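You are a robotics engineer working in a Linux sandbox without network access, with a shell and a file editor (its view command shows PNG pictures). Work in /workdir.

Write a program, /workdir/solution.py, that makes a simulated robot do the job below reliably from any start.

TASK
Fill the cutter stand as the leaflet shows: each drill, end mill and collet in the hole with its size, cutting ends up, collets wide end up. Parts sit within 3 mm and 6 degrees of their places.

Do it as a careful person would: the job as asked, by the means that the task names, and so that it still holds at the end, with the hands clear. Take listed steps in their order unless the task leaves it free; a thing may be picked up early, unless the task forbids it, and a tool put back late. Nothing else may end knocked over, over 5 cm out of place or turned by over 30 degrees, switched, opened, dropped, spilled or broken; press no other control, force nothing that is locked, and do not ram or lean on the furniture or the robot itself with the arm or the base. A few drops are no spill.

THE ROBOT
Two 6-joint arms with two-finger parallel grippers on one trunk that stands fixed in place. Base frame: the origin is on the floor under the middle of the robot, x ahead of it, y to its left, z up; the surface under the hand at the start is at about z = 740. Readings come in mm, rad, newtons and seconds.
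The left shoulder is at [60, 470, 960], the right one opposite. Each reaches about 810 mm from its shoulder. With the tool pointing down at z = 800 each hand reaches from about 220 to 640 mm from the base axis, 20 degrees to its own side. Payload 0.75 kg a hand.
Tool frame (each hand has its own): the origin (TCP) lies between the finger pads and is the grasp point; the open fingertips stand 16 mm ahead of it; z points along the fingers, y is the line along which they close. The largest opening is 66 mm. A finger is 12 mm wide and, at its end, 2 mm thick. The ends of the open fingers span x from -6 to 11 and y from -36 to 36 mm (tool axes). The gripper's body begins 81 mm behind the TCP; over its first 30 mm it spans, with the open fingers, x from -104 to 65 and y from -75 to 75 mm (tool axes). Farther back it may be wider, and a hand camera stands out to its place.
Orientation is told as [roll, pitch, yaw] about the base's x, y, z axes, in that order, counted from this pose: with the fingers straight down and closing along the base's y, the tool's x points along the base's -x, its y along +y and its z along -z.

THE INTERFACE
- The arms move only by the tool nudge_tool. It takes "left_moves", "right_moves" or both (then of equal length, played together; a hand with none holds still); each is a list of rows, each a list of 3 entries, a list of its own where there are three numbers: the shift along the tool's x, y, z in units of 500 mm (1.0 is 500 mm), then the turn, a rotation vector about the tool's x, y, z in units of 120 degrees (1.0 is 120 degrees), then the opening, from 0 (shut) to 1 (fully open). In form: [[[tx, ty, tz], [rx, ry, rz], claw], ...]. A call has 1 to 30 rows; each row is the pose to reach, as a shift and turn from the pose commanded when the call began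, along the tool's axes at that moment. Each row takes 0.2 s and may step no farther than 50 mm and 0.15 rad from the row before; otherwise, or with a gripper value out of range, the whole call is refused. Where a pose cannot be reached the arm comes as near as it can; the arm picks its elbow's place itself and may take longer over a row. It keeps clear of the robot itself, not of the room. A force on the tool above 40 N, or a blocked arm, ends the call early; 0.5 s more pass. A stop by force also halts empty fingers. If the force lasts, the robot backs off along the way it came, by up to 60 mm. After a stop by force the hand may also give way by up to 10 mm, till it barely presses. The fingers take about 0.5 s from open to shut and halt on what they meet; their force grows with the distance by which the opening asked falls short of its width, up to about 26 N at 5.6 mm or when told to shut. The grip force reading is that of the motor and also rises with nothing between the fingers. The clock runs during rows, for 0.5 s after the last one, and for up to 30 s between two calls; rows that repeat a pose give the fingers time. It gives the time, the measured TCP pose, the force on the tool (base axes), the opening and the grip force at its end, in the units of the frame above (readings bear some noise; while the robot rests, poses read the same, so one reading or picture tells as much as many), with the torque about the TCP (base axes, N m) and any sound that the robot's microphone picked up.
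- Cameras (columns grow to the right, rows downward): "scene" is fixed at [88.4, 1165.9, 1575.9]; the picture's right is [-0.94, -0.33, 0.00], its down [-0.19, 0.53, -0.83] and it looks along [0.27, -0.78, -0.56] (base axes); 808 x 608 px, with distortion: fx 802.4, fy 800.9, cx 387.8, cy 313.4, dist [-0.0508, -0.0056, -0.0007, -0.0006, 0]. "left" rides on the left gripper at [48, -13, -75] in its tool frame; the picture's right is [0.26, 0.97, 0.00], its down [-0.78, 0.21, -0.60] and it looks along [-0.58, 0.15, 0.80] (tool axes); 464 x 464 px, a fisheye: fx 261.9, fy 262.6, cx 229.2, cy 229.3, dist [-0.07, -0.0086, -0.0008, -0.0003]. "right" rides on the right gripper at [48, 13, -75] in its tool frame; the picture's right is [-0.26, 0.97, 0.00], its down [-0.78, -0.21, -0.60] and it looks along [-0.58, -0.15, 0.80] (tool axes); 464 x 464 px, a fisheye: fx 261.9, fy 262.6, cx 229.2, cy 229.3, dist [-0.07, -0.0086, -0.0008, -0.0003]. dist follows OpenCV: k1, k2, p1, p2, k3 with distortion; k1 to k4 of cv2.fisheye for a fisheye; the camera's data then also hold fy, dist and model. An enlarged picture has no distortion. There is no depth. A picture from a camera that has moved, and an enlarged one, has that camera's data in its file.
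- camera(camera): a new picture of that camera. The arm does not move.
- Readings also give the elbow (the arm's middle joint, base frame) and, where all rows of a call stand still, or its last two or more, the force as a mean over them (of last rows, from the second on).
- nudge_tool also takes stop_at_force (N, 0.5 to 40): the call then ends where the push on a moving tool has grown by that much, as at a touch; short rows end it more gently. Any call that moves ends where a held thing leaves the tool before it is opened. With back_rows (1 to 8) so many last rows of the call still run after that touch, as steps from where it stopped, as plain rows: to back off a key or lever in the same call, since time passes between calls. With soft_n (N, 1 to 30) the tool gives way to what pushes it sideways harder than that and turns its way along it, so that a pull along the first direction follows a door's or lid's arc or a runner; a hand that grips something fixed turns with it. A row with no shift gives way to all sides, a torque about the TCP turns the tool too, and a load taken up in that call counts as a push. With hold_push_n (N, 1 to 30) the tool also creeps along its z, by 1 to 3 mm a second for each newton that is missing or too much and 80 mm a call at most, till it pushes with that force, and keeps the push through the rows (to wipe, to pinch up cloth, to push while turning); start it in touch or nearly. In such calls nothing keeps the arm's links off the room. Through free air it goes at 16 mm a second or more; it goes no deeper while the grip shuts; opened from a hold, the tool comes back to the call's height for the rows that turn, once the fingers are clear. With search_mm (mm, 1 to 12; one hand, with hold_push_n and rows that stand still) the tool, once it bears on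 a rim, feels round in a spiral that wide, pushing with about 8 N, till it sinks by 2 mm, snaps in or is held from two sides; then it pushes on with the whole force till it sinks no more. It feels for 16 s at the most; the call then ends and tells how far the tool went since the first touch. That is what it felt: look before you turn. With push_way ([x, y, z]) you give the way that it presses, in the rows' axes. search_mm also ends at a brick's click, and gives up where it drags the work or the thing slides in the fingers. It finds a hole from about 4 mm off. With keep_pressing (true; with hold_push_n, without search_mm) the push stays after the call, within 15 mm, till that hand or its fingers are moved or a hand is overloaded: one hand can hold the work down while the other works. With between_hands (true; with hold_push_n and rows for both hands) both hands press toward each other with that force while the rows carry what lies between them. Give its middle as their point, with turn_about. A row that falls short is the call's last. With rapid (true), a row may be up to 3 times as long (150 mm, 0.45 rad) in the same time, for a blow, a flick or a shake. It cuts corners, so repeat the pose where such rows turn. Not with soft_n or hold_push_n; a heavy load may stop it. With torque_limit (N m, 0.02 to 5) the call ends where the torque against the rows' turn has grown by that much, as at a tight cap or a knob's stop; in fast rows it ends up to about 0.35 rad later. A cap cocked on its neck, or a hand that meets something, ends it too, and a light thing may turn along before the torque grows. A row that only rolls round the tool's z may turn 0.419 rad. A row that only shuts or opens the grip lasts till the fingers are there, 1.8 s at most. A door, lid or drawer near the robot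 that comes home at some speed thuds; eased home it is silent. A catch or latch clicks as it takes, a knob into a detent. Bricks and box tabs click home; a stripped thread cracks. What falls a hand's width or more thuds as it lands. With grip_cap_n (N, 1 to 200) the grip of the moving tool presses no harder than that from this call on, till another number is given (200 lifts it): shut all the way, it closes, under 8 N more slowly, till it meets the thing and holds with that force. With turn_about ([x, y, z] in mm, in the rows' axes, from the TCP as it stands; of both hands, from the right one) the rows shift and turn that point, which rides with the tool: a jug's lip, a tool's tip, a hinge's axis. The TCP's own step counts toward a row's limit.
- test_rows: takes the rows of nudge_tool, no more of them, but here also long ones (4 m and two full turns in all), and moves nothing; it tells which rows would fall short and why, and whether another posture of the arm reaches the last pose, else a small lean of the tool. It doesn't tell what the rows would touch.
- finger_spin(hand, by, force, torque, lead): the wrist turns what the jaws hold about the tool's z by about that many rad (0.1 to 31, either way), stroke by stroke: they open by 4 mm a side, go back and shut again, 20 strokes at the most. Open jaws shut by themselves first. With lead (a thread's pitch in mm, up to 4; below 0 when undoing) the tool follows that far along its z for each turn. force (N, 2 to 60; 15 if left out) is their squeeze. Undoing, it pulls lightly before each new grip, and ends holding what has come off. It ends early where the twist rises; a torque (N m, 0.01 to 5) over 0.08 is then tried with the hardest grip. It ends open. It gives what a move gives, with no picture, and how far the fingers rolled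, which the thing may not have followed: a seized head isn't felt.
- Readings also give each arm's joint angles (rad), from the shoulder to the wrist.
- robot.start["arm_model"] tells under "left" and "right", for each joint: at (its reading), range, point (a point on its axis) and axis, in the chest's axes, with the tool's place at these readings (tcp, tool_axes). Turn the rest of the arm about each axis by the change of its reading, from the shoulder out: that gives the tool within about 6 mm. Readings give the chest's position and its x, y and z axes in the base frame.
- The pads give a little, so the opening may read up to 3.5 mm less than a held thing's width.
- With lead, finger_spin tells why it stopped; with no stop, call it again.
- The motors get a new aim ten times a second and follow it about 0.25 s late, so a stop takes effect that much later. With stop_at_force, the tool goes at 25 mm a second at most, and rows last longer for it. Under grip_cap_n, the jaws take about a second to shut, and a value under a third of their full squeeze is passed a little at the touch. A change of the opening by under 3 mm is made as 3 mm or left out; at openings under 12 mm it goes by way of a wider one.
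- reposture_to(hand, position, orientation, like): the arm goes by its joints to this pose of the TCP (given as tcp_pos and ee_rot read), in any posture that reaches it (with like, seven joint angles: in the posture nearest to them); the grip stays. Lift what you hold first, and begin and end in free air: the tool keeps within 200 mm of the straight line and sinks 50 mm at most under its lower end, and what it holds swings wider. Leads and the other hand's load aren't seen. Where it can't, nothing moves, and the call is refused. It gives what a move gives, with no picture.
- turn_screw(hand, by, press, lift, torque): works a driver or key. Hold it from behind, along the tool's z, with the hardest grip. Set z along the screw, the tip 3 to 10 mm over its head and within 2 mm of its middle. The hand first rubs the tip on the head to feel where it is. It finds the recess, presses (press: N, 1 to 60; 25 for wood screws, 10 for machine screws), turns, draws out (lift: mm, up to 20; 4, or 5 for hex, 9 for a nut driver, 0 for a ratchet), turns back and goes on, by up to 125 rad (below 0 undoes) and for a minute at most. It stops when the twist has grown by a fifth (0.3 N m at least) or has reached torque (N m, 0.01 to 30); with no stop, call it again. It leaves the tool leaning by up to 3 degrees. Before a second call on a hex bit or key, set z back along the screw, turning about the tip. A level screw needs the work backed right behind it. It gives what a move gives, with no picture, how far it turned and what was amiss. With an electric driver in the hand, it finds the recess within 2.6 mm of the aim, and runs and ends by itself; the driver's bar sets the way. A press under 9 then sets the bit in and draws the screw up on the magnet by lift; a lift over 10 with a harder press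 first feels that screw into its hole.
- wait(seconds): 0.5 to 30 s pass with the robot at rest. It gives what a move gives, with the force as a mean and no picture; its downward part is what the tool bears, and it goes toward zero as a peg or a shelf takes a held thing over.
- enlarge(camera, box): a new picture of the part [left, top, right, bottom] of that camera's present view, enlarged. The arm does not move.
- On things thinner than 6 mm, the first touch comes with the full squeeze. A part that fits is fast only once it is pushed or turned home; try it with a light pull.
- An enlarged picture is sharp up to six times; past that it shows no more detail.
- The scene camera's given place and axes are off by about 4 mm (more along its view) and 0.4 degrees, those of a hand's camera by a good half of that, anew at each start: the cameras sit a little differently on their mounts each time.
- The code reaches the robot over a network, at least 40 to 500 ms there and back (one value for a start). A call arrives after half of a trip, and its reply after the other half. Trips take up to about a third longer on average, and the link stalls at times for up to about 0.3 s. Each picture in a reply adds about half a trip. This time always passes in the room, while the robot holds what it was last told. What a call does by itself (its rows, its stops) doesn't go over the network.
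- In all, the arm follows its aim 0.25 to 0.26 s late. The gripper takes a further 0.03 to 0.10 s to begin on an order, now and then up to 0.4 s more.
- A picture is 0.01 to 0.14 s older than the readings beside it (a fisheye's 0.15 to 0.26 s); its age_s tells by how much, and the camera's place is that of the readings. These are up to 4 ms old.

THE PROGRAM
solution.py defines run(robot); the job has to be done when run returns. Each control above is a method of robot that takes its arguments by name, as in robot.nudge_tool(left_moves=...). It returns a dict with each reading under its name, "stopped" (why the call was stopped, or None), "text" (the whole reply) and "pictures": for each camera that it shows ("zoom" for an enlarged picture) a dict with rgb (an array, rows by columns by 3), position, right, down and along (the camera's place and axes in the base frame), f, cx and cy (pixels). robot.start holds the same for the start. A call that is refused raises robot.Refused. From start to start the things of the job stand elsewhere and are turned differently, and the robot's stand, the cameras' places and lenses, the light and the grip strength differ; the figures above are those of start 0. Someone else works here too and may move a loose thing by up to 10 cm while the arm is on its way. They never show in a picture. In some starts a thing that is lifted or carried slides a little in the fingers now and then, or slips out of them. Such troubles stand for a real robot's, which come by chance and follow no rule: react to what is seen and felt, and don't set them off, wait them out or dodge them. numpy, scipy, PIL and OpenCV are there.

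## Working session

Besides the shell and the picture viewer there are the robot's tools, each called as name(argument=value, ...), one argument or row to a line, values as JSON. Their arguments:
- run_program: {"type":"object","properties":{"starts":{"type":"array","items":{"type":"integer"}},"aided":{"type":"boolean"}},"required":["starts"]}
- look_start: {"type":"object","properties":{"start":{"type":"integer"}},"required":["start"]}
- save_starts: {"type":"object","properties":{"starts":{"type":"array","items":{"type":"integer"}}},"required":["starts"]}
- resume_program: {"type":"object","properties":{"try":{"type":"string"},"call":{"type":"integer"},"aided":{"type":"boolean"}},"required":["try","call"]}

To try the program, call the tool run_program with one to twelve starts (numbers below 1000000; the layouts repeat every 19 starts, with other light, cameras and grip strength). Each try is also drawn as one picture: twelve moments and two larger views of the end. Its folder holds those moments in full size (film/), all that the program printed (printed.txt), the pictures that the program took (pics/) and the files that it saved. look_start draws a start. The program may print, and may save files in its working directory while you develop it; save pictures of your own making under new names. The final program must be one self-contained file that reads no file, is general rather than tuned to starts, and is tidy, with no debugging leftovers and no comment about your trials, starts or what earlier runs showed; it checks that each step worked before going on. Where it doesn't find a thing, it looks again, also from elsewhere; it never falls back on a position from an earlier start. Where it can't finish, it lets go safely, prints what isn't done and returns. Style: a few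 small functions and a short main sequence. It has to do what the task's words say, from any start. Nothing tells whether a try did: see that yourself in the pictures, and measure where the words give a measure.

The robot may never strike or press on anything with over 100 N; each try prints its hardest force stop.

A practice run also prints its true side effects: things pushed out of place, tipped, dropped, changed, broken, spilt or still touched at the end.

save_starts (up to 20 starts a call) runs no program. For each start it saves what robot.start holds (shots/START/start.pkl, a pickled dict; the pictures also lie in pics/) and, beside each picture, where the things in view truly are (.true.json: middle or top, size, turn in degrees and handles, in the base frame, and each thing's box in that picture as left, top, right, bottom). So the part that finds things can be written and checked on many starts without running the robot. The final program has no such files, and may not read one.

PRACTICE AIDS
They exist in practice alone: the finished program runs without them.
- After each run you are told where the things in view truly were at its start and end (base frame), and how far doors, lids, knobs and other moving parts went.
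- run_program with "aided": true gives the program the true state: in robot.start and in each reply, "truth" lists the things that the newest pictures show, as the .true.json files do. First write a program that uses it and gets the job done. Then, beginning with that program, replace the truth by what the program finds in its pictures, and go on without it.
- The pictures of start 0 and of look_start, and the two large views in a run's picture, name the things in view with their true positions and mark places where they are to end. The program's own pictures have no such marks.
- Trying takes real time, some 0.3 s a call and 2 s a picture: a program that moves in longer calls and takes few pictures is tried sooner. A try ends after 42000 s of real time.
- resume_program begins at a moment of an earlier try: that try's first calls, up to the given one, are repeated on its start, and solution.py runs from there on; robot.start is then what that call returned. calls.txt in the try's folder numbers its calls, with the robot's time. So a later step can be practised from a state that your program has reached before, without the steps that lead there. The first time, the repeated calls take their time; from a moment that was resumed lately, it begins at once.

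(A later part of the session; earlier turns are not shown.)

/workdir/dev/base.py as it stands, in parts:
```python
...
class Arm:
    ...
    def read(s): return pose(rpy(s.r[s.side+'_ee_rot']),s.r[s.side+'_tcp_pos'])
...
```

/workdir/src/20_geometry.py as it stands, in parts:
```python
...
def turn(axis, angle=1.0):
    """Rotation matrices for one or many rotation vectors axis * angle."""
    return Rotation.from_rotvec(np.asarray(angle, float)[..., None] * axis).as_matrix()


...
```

```bash
cd /workdir && cat dev/exp.py dev/exp_drills.py dev/rec.py dev/shots.py dev/mont.py dev/t12.py dev/build.py
```

```text
import sys; sys.path.insert(0,'/workdir/dev')
from core import *
from rec import *
import core, time, traceback
np.set_printoptions(precision=2,suppress=True,linewidth=200)
def nominal(parts):
    P={(p.kind,p.size):p for p in parts}
    for d,y in {12:0,6:-40,16:-80,10:-120,14:-160,8:-200}.items():
        p=P[MILL,d]; p.ends=p.lying(np.array([39-p.length/2,y-183,11.8+.707*d]),EX)
    for d,y in {10:361,7:396,11:431,8:466,12:501,6:536,9:571}.items():
        p=P[DRILL,d]; p.ends=p.lying(np.array([{6:-84,7:-79,8:-76,9:-74,10:-72,11:-70,12:-68.5}[d]+39-p.length/2,y-183,11.8+.707*d]),EX)
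    return P
W=dict(zip(range(6,17),'six seven eight nine ten eleven twelve thirteen fourteen fifteen sixteen'.split()))
def true_of(truth,p):
    n=f"{W[p.size]} millimetre {'jobber drill' if p.kind==DRILL else p.kind}"
    return next((t for t in truth or [] if t['name']==n),None)
def wrap(main):
    def run(robot):
        robot=Rec(robot); out=open('out.txt','w')
        def say(*a): print(f'[{len(robot.calls)}]',*a,file=out,flush=True)
        try: main(robot,say)
        except Exception: say(traceback.format_exc())
        finally: robot.save()
    return run
import sys; sys.path.insert(0,'/workdir/dev')
from exp import *
def main(robot,say):
    parts=[Part(*k) for k in HOLES]; L,R=arms=[Arm(robot,s,parts) for s in('left','right')]; L.other,R.other=R,L
    S=stand_of(robot.start['truth']); locate_board(robot,arms); say('board',inverse(L.base)[:3,3]-S)
    P=nominal(parts); calibrate(L); say('cal',len(L.sightings),L.errors[18:21],L.lag.T*1000)
    def shot(tag,p,pts,**kw):
        v=L.look(); z=L.zoom(pts); t=true_of(robot.calls[-1][2].get('truth'),p) or true_of(robot.calls[-2][2].get('truth'),p)
        robot.note(tag,part=(p.kind,p.size),pic=v.lens,zoom=z.lens,place=v.place,zplace=z.place,eye=L.eye(),grasp=L.grasp,ends=p.ends,true=t,**kw)
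        e=p.ends if L.held is None else apply(L.tool(v.q),L.grasp)
        say(tag,p,'mid err',None if t is None else (np.array(t['centre'])-S-e.mean(0),t['tilt']),'gap',L.reading('finger_gap'),L.reading('grip_force'))
        return v
    def shank(e,r): return np.array([e[0]+a*axis_of(e)+b*v for a in(-6,36) for b in(-r-4,r+4) for v in(EY,EZ)])
    for d in (9,8,7,6,12,11,10):
        p=P[DRILL,d]; t0=time.time(); opts=[]
        for lean in (22,26,30,34):
            for x in (-44,-34):
                g=grasp_of(p,x-p.ends[0,0],lean); T,a=pick_pose(L,p,g); _,b=put_pose(L,p,g,p.home()); opts.append((min(a,b),lean,x,g,T))
        s,lean,x,g,T=max(opts,key=lambda o:o[0]); say(p,'score',s,lean,x,time.time()-t0)
        L.grip(pick_opening(p)); L.go(shifted(T,30*EZ)); shot('pre',p,shank(p.ends,p.radius))
        L.slide(shifted(T,12*EZ)); L.slide(T,4); say(' at',(L.tool()-T)[:3,3]); L.grip(0)
        L.held,L.grasp=p,apply(inverse(L.tool()),p.ends); say(' grasp',L.grasp.ravel(),'gap',L.reading('finger_gap'),L.reading('grip_force'))
        L.grasp[:,1]=0
        L.slide(shifted(T,40*EZ),in_air=False); shot('lifted',p,shank(apply(L.tool(),L.grasp),p.radius))
        L.go(pose(facing(0,0),[-90,160,110])); shot('inspect',p,shank(apply(L.tool(),L.grasp),p.radius))
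        H,s=put_pose(L,p,L.grasp,p.home()); D=HOLE_DEPTH[DRILL]
        L.go(shifted(H,(D+14)*EZ)); L.slide(shifted(H,(D+6)*EZ),3)
        v=shot('hover',p,shank(apply(L.tool(),L.grasp),p.radius)); pl,se=find_labels(v,3); say(' labels',len(pl),(se-pl).mean(0) if len(pl) else '',L.learn(v,(3,),2),'q',L.joints())
        def miss(): return apply(L.tool(),L.grasp[0])-p.hole
        off=np.zeros(3)
        for k in range(4):
            L.slide(shifted(H,(D+9)*EZ+off),3); L.slide(shifted(H,(D+3)*EZ+off),3); m=miss(); say('  aim',m)
            if np.hypot(*m[:2])<.5: break
            off[:2]-=.6*m[:2]
        L.slide(shifted(H,(D-7)*EZ+off),2.5,in_air=False); say('  in7',miss(),L.reading('wrist_force'))
        if miss()[2]>-3.5: shot('blocked',p,shank(apply(L.tool(),L.grasp),p.radius)); return
        L.slide(shifted(H,4*EZ+off),4,in_air=False); say('  deep',miss(),L.reading('wrist_force'))
        L.grip(release_opening(p)); L.held=None; p.ends=p.home(); L.slide(shifted(L.tool(),-35*L.tool()[:3,2])); shot('done',p,shank(p.ends+20*EZ,p.radius))
    L.park()
run=wrap(main)
"""Development only: records every call of a run."""
import pickle, time, numpy as np
class Rec:
    def __init__(s,robot): s._r=robot; s.start=robot.start; s.Refused=robot.Refused; s.calls=[]; s.notes=[]
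    def __getattr__(s,name):
        def f(**kw):
            r=getattr(s._r,name)(**kw); s.calls.append((name,kw,r)); return r
        return f
    def note(s,tag,**kw): s.notes.append(dict(kw,tag=tag,call=len(s.calls)))
    def save(s): pickle.dump(dict(start=s.start,calls=s.calls,notes=s.notes),open('log.pkl','wb'))
def stand_of(truth):
    return np.array([t for t in truth if t['name']=='twelve millimetre end mill'][0]['centre'])*[1,1,0]+[-39,183,754]
import sys; sys.path.insert(0,'/workdir/dev')
from core import *; from mont import *; import pickle,json,glob
O=[(548,-53),(498,-153),(448,-3),(498,-153),(448,-103),(548,-103),(448,-53),(548,-153),(498,-203),(448,-153),(548,-153),(498,-103),(498,-53),(498,-53),(598,-53),(498,-103),(548,-153),(498,-203),(548,-103)]
def stand(k): return np.array([O[k%19][0]-39,O[k%19][1]+183,754.])
def start(k): return pickle.load(open(f'/workdir/shots/{k}/start.pkl','rb'))
def truth(k):
    T={}
    for f in glob.glob(f'/workdir/shots/{k}/**/*.true.json',recursive=True):
        j=json.load(open(f)); j=j if isinstance(j,list) else j.get('things',j)
        for t in j: T[t['name']]=t
    return T
def scene(k):
    p=start(k)['pictures']['scene']; return View(p,shifted(camera_pose(p),-stand(k)))
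def box_lines(lo,hi):
    c=np.array([[x,y,z] for x in (lo[0],hi[0]) for y in (lo[1],hi[1]) for z in (lo[2],hi[2])],float)
    return [(c[i],c[j]) for i in range(8) for j in range(i) if bin(i^j).count('1')==1]
def draw(view,lines,col=(255,0,255),im=None):
    im=view.rgb.astype(np.uint8).copy() if im is None else im
    for a,b in lines:
        P=np.linspace(a,b,12); uv=view.pixels(P); ok=view.shows(P,-50)
        if ok.sum()>1: cv2.polylines(im,[(uv[ok]*8).astype(np.int32)],False,col,1,cv2.LINE_AA,3)
    return im
class Fake:
    def __init__(s,k): s.start=start(k)
def arms(k):
    P=nominal(); L,R=Arm(Fake(k),'left',list(P.values())),Arm(Fake(k),'right',list(P.values())); L.other,R.other=R,L; L.P=P
    for A in (L,R): A.base=pose(np.eye(3),-stand(k))
    return L,R
def nominal():
    P={k:Part(*k) for k in HOLES}
    for d,y in {12:0,6:-40,16:-80,10:-120,14:-160,8:-200}.items():
        p=P[MILL,d]; p.ends=p.lying(np.array([39-p.length/2,y-183,11.8+.707*d]),EX)
    for d,y in {10:361,7:396,11:431,8:466,12:501,6:536,9:571}.items():
        p=P[DRILL,d]; p.ends=p.lying(np.array([{6:-84,7:-79,8:-76,9:-74,10:-72,11:-70,12:-68.5}[d]+39-p.length/2,y-183,11.8+.707*d]),EX)
    return P
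import cv2, numpy as np
def mont(ims,cols,name,size=None,labels=None):
    ims=[np.ascontiguousarray(im if size is None else cv2.resize(im,size,interpolation=cv2.INTER_AREA)).copy() for im in ims]
    ims=[im if im.ndim==3 else np.dstack([im]*3) for im in ims]
    for i,im in enumerate(ims): cv2.putText(im,str(i if labels is None else labels[i]),(4,18),0,0.6,(255,0,0),2)
    while len(ims)%cols: ims.append(np.zeros_like(ims[0]))
    cv2.imwrite('/workdir/v/'+name+'.png',np.vstack([np.hstack(ims[k:k+cols]) for k in range(0,len(ims),cols)])[:,:,::-1])
def ortho(view,x0,x1,y0,y1,z,step=0.5,grid=20):
    from core import patch
    g=patch([(x0+x1)/2,(y0+y1)/2,z],int((x1-x0)/step),int((y1-y0)/step),step)
    im=(view.sample(g)*view.shows(g)[...,None]).astype(np.uint8).copy()
    if grid:
        ov=im.copy()
        for x in np.arange(np.ceil(x0/grid)*grid,x1,grid):
            r=int(round((x1-x)/step-.5)); cv2.line(ov,(0,r),(im.shape[1],r),(255,0,255),1); cv2.putText(im,'%d'%x,(0,r-2),0,.4,(255,255,0)); cv2.putText(ov,'%d'%x,(0,r-2),0,.4,(255,255,0))
        for y in np.arange(np.ceil(y0/grid)*grid,y1,grid):
            c=int(round((y1-y)/step-.5)); cv2.line(ov,(c,0),(c,im.shape[0]),(255,0,255),1); cv2.putText(im,'%d'%y,(c+1,im.shape[0]-4),0,.35,(255,255,0)); cv2.putText(ov,'%d'%y,(c+1,im.shape[0]-4),0,.35,(255,255,0))
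        im=cv2.addWeighted(im,.7,ov,.3,0)
    return im
COL=[(220,0,0),(0,150,0),(0,0,230),(200,140,0),(160,0,200),(0,170,170)]
def plot(series,w=300,h=380):
    im=np.full((h,w,3),255,np.uint8); X=np.concatenate([s[0] for s in series]); Y=np.concatenate([s[1] for s in series])
    fx=lambda x:(30+(x-X.min())/max(np.ptp(X),1e-9)*(w-40)); fy=lambda y:(h-20-(y-Y.min())/max(np.ptp(Y),1e-9)*(h-40))
    def ticks(A):
        st=10**np.floor(np.log10(max(np.ptp(A),1e-9)/2)); st*=5 if np.ptp(A)/st>12 else 1; return np.arange(np.ceil(A.min()/st)*st,A.max(),st)
    for t in ticks(X): cv2.line(im,(int(fx(t)),0),(int(fx(t)),h),(225,)*3); cv2.putText(im,'%g'%t,(int(fx(t))-8,h-5),0,.35,(0,0,0))
    for t in ticks(Y): cv2.line(im,(0,int(fy(t))),(w,int(fy(t))),(225,)*3); cv2.putText(im,'%g'%t,(0,int(fy(t))),0,.35,(0,0,0))
    for i,(x,y) in enumerate(series):
        P=np.c_[fx(np.asarray(x)),fy(np.asarray(y))].astype(np.int32); cv2.polylines(im,[P],False,COL[i%6],1,cv2.LINE_AA)
        for p in P: cv2.circle(im,tuple(int(v) for v in p),1,COL[i%6],-1)
    return im
from shots import *
import time
np.set_printoptions(precision=2,suppress=True,linewidth=200)
for k in (2,14,8,7,9):
    L,R=arms(k); P=L.P; print('start',k,stand(k))
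    for d in range(6,13): P[DRILL,d].ends=P[DRILL,d].home()
    for d in (16,14,12,10,8,6):
        p=P[MILL,d]; t=time.time()
        o=[(pick_pose(R,p,g)[1]-.02*i,i,g) for i,g in enumerate(passing_grasps(p))]; s,i,g=max(o,key=lambda x:x[0]); R.held,R.grasp=p,g
        o=[(min(put_pose(L,p,g,p.home())[1],hand_gaps(R,L,g,np.arange(0,360,30.)).max()/8),j,g) for j,g in enumerate(grasps(p))]; s2,j,g=max(o,key=lambda x:x[0])
        G,of=meeting(R,L,g); print(d,round(s,2),i,round(s2,2),j,G[:3,3],'ax',axis_of(apply(G,R.grasp)),R.solve(G),L.solve(G@of),ball_gap(apply(of,hand_balls(1,d+13)[:,:3]),hand_balls(1,d+13)[:,3],hand_balls(-1,d+11)).min().round(1),round(time.time()-t,1))
        R.held=None; p.ends=p.home()
import glob
open('/workdir/dev/core.py','w').write(''.join(open(f).read() for f in sorted(glob.glob('/workdir/src/*.py'))))
```

View /workdir/start0/pics/000_scene.png

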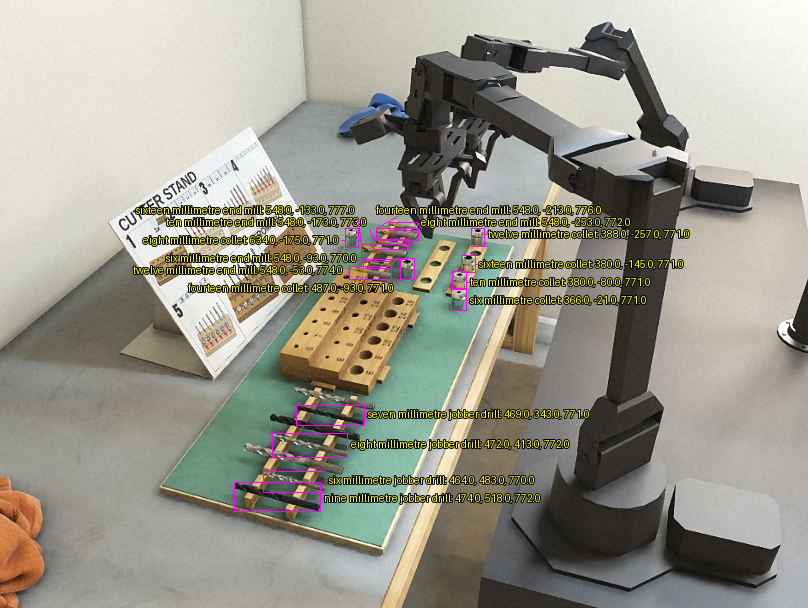

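```bash
cd /workdir && ls v | head -100; ls runs/008_start9 runs/008_start9/film; cat runs/008_start9/out.txt | head -70
```

```text
a.png
b.png
m0.png
m1.png
m2.png
runs/008_start9:
calls.txt
film
film.png
log.pkl
out.txt
pics
printed.txt
solution.py

runs/008_start9/film:
00_0s.png
01_18s.png
02_47s.png
03_67s.png
04_88s.png
05_111s.png
06_141s.png
07_172s.png
08_205s.png
09_243s.png
10_301s.png
11_335s.png
[3] board [8.5 7.5 0. ]
[34] cal 9 [-0.39 -0.26 -5.55] [[ -2.72   7.     5.67  11.4    0.96 -11.81]
 [  4.54   9.33   7.93   3.8    4.53   3.61]]
[34] 9 mm drill score 1.0757485050609445 34 -34 0.10705423355102539
[40] pre 9 mm drill mid err (array([ 0.  ,  0.  , -0.16]), 90) gap 22.3 0.1
[42]  at [ 1.68 -1.29  0.34]
[43]  grasp [ 53.75   0.09  41.9  -49.99  -0.41 -27.84] gap 7.8 33.1
[47] lifted 9 mm drill mid err (array([0.87, 0.27, 0.21]), 91) gap 7.8 32.6
[51] inspect 9 mm drill mid err (array([ 0.1 , -0.87,  1.7 ]), 56) gap 7.8 33.6
[56] hover 9 mm drill mid err (array([-0.03, -0.06, -0.15]), 0) gap 7.8 32.6
[56]  labels 5 [-0.41 -0.73  0.  ] True q [-1.09 -0.64  1.18  1.26  0.91 -1.81]
[58]   aim [-0.25 -0.79  2.51]
[60]   aim [ 1.1  -1.49  5.6 ]
[62]   aim [-1.5   0.63  4.31]
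[64]   aim [-0.11 -0.07  4.51]
[65]   in7 [ 0.75  0.29 -5.61] [0.4, 1.2, -1.7]
[66]   deep [  1.85  -0.3  -22.11] [2.7, -5.0, -1.9]
[71] done 9 mm drill mid err (array([ 1. ,  0. , -2.5]), 0) gap 19.7 0.1
[71] 8 mm drill score 1.0648723983523134 26 -34 0.11029887199401855
[77] pre 8 mm drill mid err (array([0.  , 0.  , 0.54]), 90) gap 19.7 0.1
[79]  at [ 0.98 -0.37  0.23]
[80]  grasp [ 56.    -0.46  32.48 -49.37  -0.2  -18.37] gap 6.6 33.0
[84] lifted 8 mm drill mid err (array([ 0.74, -0.14,  0.51]), 90) gap 6.6 33.1
[88] inspect 8 mm drill mid err (array([-0.27, -0.85,  0.07]), 64) gap 6.6 33.1
[94] hover 8 mm drill mid err (array([-0.34,  0.05, -0.75]), 0) gap 6.6 32.6
[94]  labels 4 [ 0.35 -0.8   0.  ] True q [-1.02 -0.78  1.59  1.91  0.7  -2.28]
[96]   aim [ 0.11 -0.98  4.58]
[98]   aim [0.62 0.89 3.27]
[100]   aim [0.17 0.4  3.77]
[101]   in7 [ 1.51  0.04 -5.07] [1.0, 1.6, -0.5]
[102]   deep [  0.25   0.13 -22.83] [-0.9, 2.1, -2.3]
[107] done 8 mm drill mid err (array([ 1. ,  0. , -2.5]), 0) gap 18.7 0.1
[107] 7 mm drill score 1.0580735050609447 34 -34 0.11336541175842285
[113] pre 7 mm drill mid err (array([0.  , 0.  , 0.25]), 90) gap 18.7 0.0
[115]  at [ 0.05 -0.3  -0.38]
[116]  grasp [ 50.55  -0.78  38.64 -39.79  -0.3  -22.34] gap 5.8 33.0
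[120] lifted 7 mm drill mid err (array([ 1.39, -0.78,  0.18]), 90) gap 5.8 33.4
[124] inspect 7 mm drill mid err (array([ 0.71, -0.4 ,  0.46]), 55) gap 5.8 33.2
[129] hover 7 mm drill mid err (array([ 0.39, -0.38, -0.29]), 0) gap 5.8 32.9
[129]  labels 4 [-0.23 -0.12  0.  ] True q [-0.97 -0.86  1.62  1.63  0.63 -2.06]
[131]   aim [-0.13 -0.26  2.52]
[132]   in7 [ 1.14  0.   -5.24] [0.8, 0.5, -0.2]
[133]   deep [  0.68   0.08 -24.19] [2.1, -2.8, -2.1]
[138] done 7 mm drill mid err (array([ 1. ,  0. , -2.5]), 0) gap 17.9 0.0
[138] 6 mm drill score 1.0339561062798368 34 -34 0.12184929847717285
[144] pre 6 mm drill mid err (array([ 0.  ,  0.  , -0.04]), 90) gap 17.9 0.1
[146]  at [-0.05 -0.6   0.76]
[147]  grasp [ 47.27  -0.43  37.83 -29.88  -0.68 -14.09] gap 4.8 32.9
[151] lifted 6 mm drill mid err (array([ 1.46, -0.29,  0.8 ]), 90) gap 4.8 33.1
[155] inspect 6 mm drill mid err (array([ 0.7 , -0.91,  0.92]), 55) gap 4.8 32.9
[160] hover 6 mm drill mid err (array([ 0.12, -0.34, -0.11]), 0) gap 4.8 32.7
[160]  labels 3 [-0.37  0.05  0.  ] True q [-0.91 -0.92  1.75  1.77  0.6  -2.19]
[162]   aim [-0.94 -0.16  1.5 ]
[164]   aim [ 1.27 -0.42  4.09]
[166]   aim [-1.11  0.97  1.5 ]
[168]   aim [ 1.33 -0.71  3.88]
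[169]   in7 [ 3.16 -1.13 -0.95] [0.5, -2.0, 2.0]
[172] blocked 6 mm drill mid err (array([-0.63, -0.25, -0.09]), 1) gap 4.8 32.5
```

```bash
cd /workdir && python3 - <<'E'
s=open('src/20_geometry.py').read()
s=s.replace('''    return Rotation.from_rotvec(np.asarray(angle, float)[..., None] * axis).as_matrix()
''','''    vectors = np.asarray(angle, float)[..., None] * axis
    return Rotation.from_rotvec(vectors.reshape(-1, 3)).as_matrix().reshape(vectors.shape + (3,))
''')
open('src/20_geometry.py','w').write(s)
E
python3 dev/build.py && cd dev && python3 t12.py
```

```text
start 2 [409. 180. 754.]
16 0.68 7 1.1 0 [-120. -100.  140.] ax [0.67 0.47 0.57] [ 1.33 -0.78  1.27 -0.89  0.65  1.34] [-0.81 -1.23  2.19 -2.52  0.59  1.7 ] 23.0 0.3
14 0.54 9 1.06 0 [-120. -100.  140.] ax [0.21 0.15 0.97] [ 1.41 -0.7   1.49 -1.97  0.85  2.4 ] [-0.79 -1.21  2.19 -2.37  0.76  2.45] 17.0 0.3
12 0.15 9 1.07 2 [-120. -100.  140.] ax [-0.08  0.86  0.5 ] [ 1.09 -0.74  1.07  0.38  0.82 -0.78] [-1.3  -0.82  2.28  2.5   1.58  2.36] 16.5 0.3
10 0.26 9 1.08 2 [-120. -100.  140.] ax [0.58 0.41 0.71] [ 1.33 -0.78  1.27 -0.89  0.65  1.34] [-0.63 -1.03  2.11 -2.08  1.07  1.93] 11.7 0.3
8 0.24 9 1.08 4 [-120. -160.  140.] ax [0.47 0.17 0.87] [ 1.42 -0.83  1.53 -1.42  0.88  2.07] [-0.82 -1.06  1.76 -1.43  0.65  1.3 ] 8.7 0.3
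6 0.07 9 0.74 4 [-120. -160.  140.] ax [0.15 0.85 0.5 ] [ 1.08 -0.94  1.43  0.28  0.6  -0.52] [-1.22 -1.06  2.09  2.59  0.74  2.26] 5.9 0.3
start 14 [559. 130. 754.]
16 0.64 5 1.07 3 [-120. -160.  140.] ax [-0.08  0.9   0.42] [ 0.65 -0.75  1.21  0.91  0.86 -1.54] [-1.04 -0.73  1.67  2.58  0.96  2.39] 22.8 0.3
14 0.49 5 1.06 0 [-120. -160.  140.] ax [0.13 0.75 0.64] [ 0.66 -0.82  1.51  1.6   0.62 -2.04] [-1.09 -0.76  1.22  1.07  0.78 -2.57] 18.6 0.3
12 -0.22 8 1.08 0 [-120. -160.  140.] ax [-0.06  0.64  0.77] [ 0.55 -0.54  1.37  1.92  1.27 -2.46] [-1.16 -0.56  0.82  0.96  1.25 -2.43] 18.8 0.3
10 0.25 7 1.08 0 [-120. -160.  140.] ax [-0.04  0.42  0.91] [ 0.56 -0.65  1.38  1.69  1.05 -2.27] [-1.2  -0.54  0.89  1.16  1.21 -2.26] 12.8 0.3
8 0.24 9 1.06 4 [-120. -100.  140.] ax [0.24 0.09 0.97] [ 1.14 -0.63  1.33 -1.91  0.82  2.3 ] [-0.65 -0.86  1.34 -1.04  0.69  1.17] 8.7 0.3
6 -0.2 5 0.79 0 [-120. -160.  140.] ax [0.17 0.97 0.17] [ 0.76 -0.78  1.15  0.42  0.81 -0.87] [-1.04 -0.76  1.56  2.3   0.63  2.21] 6.7 0.3
start 8 [459. -20. 754.]
16 0.68 7 1.02 3 [-120.   20.  140.] ax [-0.14  0.4   0.91] [ 0.7  -0.69  1.47  1.62  1.14 -2.31] [-0.66 -0.79  1.41 -1.35  1.23  2.52] 23.0 0.3
14 0.54 9 1.05 2 [-120.  -40.  140.] ax [0.09 0.49 0.87] [ 0.77 -1.04  1.92  1.97  0.59 -2.39] [-0.76 -0.68  1.5  -2.01  1.16  2.48] 17.0 0.3
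12 0.15 9 1.07 3 [-120.  -40.  140.] ax [0.09 0.49 0.87] [ 0.77 -1.04  1.92  1.97  0.59 -2.39] [-1.27 -0.89  1.49  1.47  0.63 -2.51] 16.8 0.3
10 0.26 9 1.09 1 [-120.  -40.  140.] ax [-0.08  0.86  0.5 ] [ 0.82 -1.    1.53  0.57  0.76 -1.2 ] [-1.3  -0.6   1.65  2.43  1.31  2.62] 11.1 0.3
8 0.24 9 1.08 4 [-120.   20.  140.] ax [0.47 0.17 0.87] [ 1.29 -0.86  1.57 -1.51  0.78  2.09] [-0.77 -0.93  1.54 -1.3   0.71  1.17] 8.7 0.3
6 0.07 9 0.74 4 [-120.  -40.  140.] ax [-0.02  0.26  0.97] [ 0.63 -0.87  1.84  1.89  1.05 -2.55] [-1.33 -0.7   1.08  0.96  1.04 -1.98] 5.9 0.3
start 7 [509.  30. 754.]
16 0.68 7 1.03 1 [-120.  -30.  140.] ax [-0.06  0.16  0.98] [ 0.62 -0.48  1.25  1.76  1.38 -2.35] [-1.28 -0.63  1.01  1.13  1.37 -2.1 ] 24.2 0.3
14 0.54 9 1.06 1 [-120.  -90.  140.] ax [0. 0. 1.] [ 0.51 -0.56  1.42  1.69  1.47 -2.44] [-1.22 -0.78  1.3   1.41  0.68 -1.81] 18.0 0.3
12 0.15 9 1.08 0 [-120.  -30.  140.] ax [-0.09  0.24  0.97] [ 0.63 -0.59  1.26  1.53  1.19 -2.19] [-1.3  -0.62  1.06  1.22  1.37 -2.26] 14.1 0.3
10 0.26 9 1.09 0 [-120.  -30.  140.] ax [0.24 0.09 0.97] [ 1.22 -0.74  1.56 -1.93  0.91  2.42] [-0.67 -0.82  1.52 -1.73  0.86  1.95] 10.1 0.3
8 0.24 9 1.08 4 [-120.  -90.  140.] ax [0.47 0.17 0.87] [ 1.13 -0.95  1.74 -1.72  0.66  2.22] [-0.79 -0.7   1.14 -1.11  0.76  0.91] 8.7 0.3
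6 0.07 9 0.74 4 [-120.  -90.  140.] ax [0.56 0.66 0.5 ] [ 0.9  -1.    1.52 -0.03  0.52  0.05] [-0.82 -0.76  1.5  -2.12  0.6   1.24] 5.9 0.3
start 9 [409.  30. 754.]
16 0.68 7 1.07 4 [-120.  -30.  140.] ax [-0.06  0.16  0.98] [ 0.76 -0.65  1.63  1.92  1.35 -2.6 ] [-0.87 -1.09  1.75 -1.45  0.66  2.05] 21.0 0.3
14 0.54 9 1.07 0 [-120.  -90.  140.] ax [0.47 0.17 0.87] [ 1.38 -1.02  1.87 -1.58  0.84  2.28] [-0.81 -0.7   1.46 -1.85  1.12  1.91] 17.6 0.3
12 0.15 9 1.08 0 [-120.  -30.  140.] ax [-0.09  0.24  0.97] [ 0.77 -0.78  1.64  1.72  1.1  -2.42] [-0.74 -0.87  1.69 -1.68  1.16  2.56] 16.1 0.3
10 0.26 9 1.09 0 [-120.  -30.  140.] ax [0.81 0.3  0.5 ] [ 1.27 -0.91  1.37 -0.56  0.85  1.24] [-0.74 -0.72  1.75 -2.1   1.28  1.69] 10.1 0.3
8 0.24 9 1.08 4 [-120.  -90.  140.] ax [-0.09  0.24  0.97] [ 0.66 -0.86  1.81  1.67  1.18 -2.51] [-1.44 -0.59  0.87  0.89  1.39 -2.12] 8.7 0.3
6 0.07 9 0.74 4 [-120.  -30.  140.] ax [0.81 0.3  0.5 ] [ 1.27 -0.91  1.37 -0.56  0.85  1.24] [-0.73 -0.83  1.63 -1.62  1.04  1.15] 5.9 0.3
```

```bash
cd /workdir/dev && python3 - <<'E'
import pickle
L=pickle.load(open('../runs/008_start9/log.pkl','rb'))
for n in L['notes'][:5]: print(n['tag'],n['true'])
print(L['start']['truth'][:20])
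n=L['notes'][0]; print(L['calls'][n['call']-3][2]['text']); print(L['calls'][n['call']-1][2]['text'][:600])
E
```

```text
pre {'name': 'nine millimetre jobber drill', 'centre': [374.0, 418.0, 772.0], 'size': [9.0, 9.0, 125.0], 'yaw': -90.0, 'tilt': 90, 'foot_top_z': [768.0, 777.0]}
lifted {'name': 'nine millimetre jobber drill', 'centre': [370.0, 418.0, 810.0], 'size': [9.0, 9.0, 125.0], 'yaw': -90.0, 'tilt': 91, 'foot_top_z': [805.0, 816.0]}
inspect {'name': 'nine millimetre jobber drill', 'centre': [319.0, 191.0, 859.0], 'size': [9.0, 9.0, 125.0], 'yaw': -90.0, 'tilt': 56, 'foot_top_z': [819.0, 898.0]}
hover {'name': 'nine millimetre jobber drill', 'centre': [466.0, 30.0, 873.0], 'size': [9.0, 9.0, 125.0], 'yaw': -89.0, 'tilt': 0, 'foot_top_z': [811.0, 936.0]}
done {'name': 'nine millimetre jobber drill', 'centre': [467.0, 30.0, 836.0], 'size': [9.0, 9.0, 125.0], 'yaw': -90.0, 'tilt': 0, 'foot_top_z': [774.0, 899.0]}
[{'name': 'six millimetre collet', 'centre': [280.0, -310.0, 771.0], 'size': [26.0, 26.0, 34.0], 'yaw': -90.0, 'tilt': 0, 'foot_top_z': [754.0, 788.0]}, {'name': 'eight millimetre collet', 'centre': [345.0, -245.0, 771.0], 'size': [26.0, 26.0, 34.0], 'yaw': -90.0, 'tilt': 0, 'foot_top_z': [754.0, 788.0]}, {'name': 'ten millimetre collet', 'centre': [280.0, -180.0, 771.0], 'size': [26.0, 26.0, 34.0], 'yaw': -90.0, 'tilt': 0, 'foot_top_z': [754.0, 788.0]}, {'name': 'twelve millimetre collet', 'centre': [539.0, -259.0, 771.0], 'size': [26.0, 26.0, 34.0], 'yaw': -30.0, 'tilt': 0, 'foot_top_z': [754.0, 788.0]}, {'name': 'fourteen millimetre collet', 'centre': [325.0, -138.0, 771.0], 'size': [26.0, 26.0, 34.0], 'yaw': -109.0, 'tilt': 0, 'foot_top_z': [754.0, 788.0]}, {'name': 'sixteen millimetre collet', 'centre': [267.0, -120.0, 771.0], 'size': [26.0, 26.0, 34.0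], 'yaw': 152.0, 'tilt': 0, 'foot_top_z': [754.0, 788.0]}, {'name': 'six millimetre end mill', 'centre': [448.0, -193.0, 770.0], 'size': [6.0, 6.0, 57.0], 'yaw': -90.0, 'tilt': 90, 'foot_top_z': [767.0, 773.0]}, {'name': 'eight millimetre end mill', 'centre': [448.0, -353.0, 772.0], 'size': [8.0, 8.0, 63.0], 'yaw': -90.0, 'tilt': 90, 'foot_top_z': [768.0, 776.0]}, {'name': 'ten millimetre end mill', 'centre': [448.0, -273.0, 773.0], 'size': [10.0, 10.0, 72.0], 'yaw': -90.0, 'tilt': 90, 'foot_top_z': [768.0, 778.0]}, {'name': 'twelve millimetre end mill', 'centre': [448.0, -153.0, 774.0], 'size': [12.0, 12.0, 83.0], 'yaw': -90.0, 'tilt': 90, 'foot_top_z': [768.0, 780.0]}, {'name': 'fourteen millimetre end mill', 'centre': [448.0, -313.0, 776.0], 'size': [14.0, 14.0, 87.0], 'yaw': -90.0, 'tilt': 90, 'foot_top_z': [769.0, 783.0]}, {'name': 'sixteen millimetre end mill', 'centre': [448.0, -233.0, 777.0], 'size': [16.0, 16.0, 92.0], 'yaw': -90.0, 'tilt': 90, 'foot_top_z': [769.0, 785.0]}, {'name': 'six millimetre jobber drill', 'centre': [364.0, 383.0, 770.0], 'size': [6.0, 6.0, 93.0], 'yaw': -90.0, 'tilt': 90, 'foot_top_z': [767.0, 773.0]}, {'name': 'seven millimetre jobber drill', 'centre': [369.0, 243.0, 771.0], 'size': [7.0, 7.0, 109.0], 'yaw': -90.0, 'tilt': 90, 'foot_top_z': [767.0, 774.0]}, {'name': 'eight millimetre jobber drill', 'centre': [372.0, 313.0, 772.0], 'size': [8.0, 8.0, 117.0], 'yaw': -90.0, 'tilt': 90, 'foot_top_z': [768.0, 776.0]}, {'name': 'nine millimetre jobber drill', 'centre': [374.0, 418.0, 772.0], 'size': [9.0, 9.0, 125.0], 'yaw': -90.0, 'tilt': 90, 'foot_top_z': [768.0, 777.0]}]
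t: 100.8
left_tcp_pos: [381.0, 415.4, 807.2]
left_ee_rot: [-0.017, 0.592, -0.077]
left_wrist_force: [-0.1, 0.0, 0.4]
left_mean force: [-0.09, -0.23, -0.55]
left_wrist_torque: [0.02, -0.03, 0.11]
left_finger_gap: 22.3
left_grip_force: 0.1
left_joint angles: [0.138, 0.588, 0.0, 1.728, 0.052, 1.415, 0.042]
left_elbow: [273.9, 440.1, 1176.0]
right_tcp_pos: [328.7, -470.1, 1049.0]
right_ee_rot: [0.01, -0.002, -0.004]
right_wrist_force: [-0.4, 0.3, 0.1]
right_mean force: [-0.18, -0.02, -0.1]
right_wrist_torque: [0.0, 0.0, 0.02]
right_finger_gap: 66.0
right_grip_force: 0.1
right_joint angles: [-0.009, -0.298, 0.0, 1.92, 0.01, 1.517, -0.005]
right_elbow: [28.9, -469.7, 1263.8]
chest position: [-0.2, 0.1, 960.2]
chest axes: [[1.0, 0.0, 0.0], [0.0, 1.0, 0.0], [0.0, 0.0, 1.0]]
4.32 times; it has an f, cx and cy of its own
```

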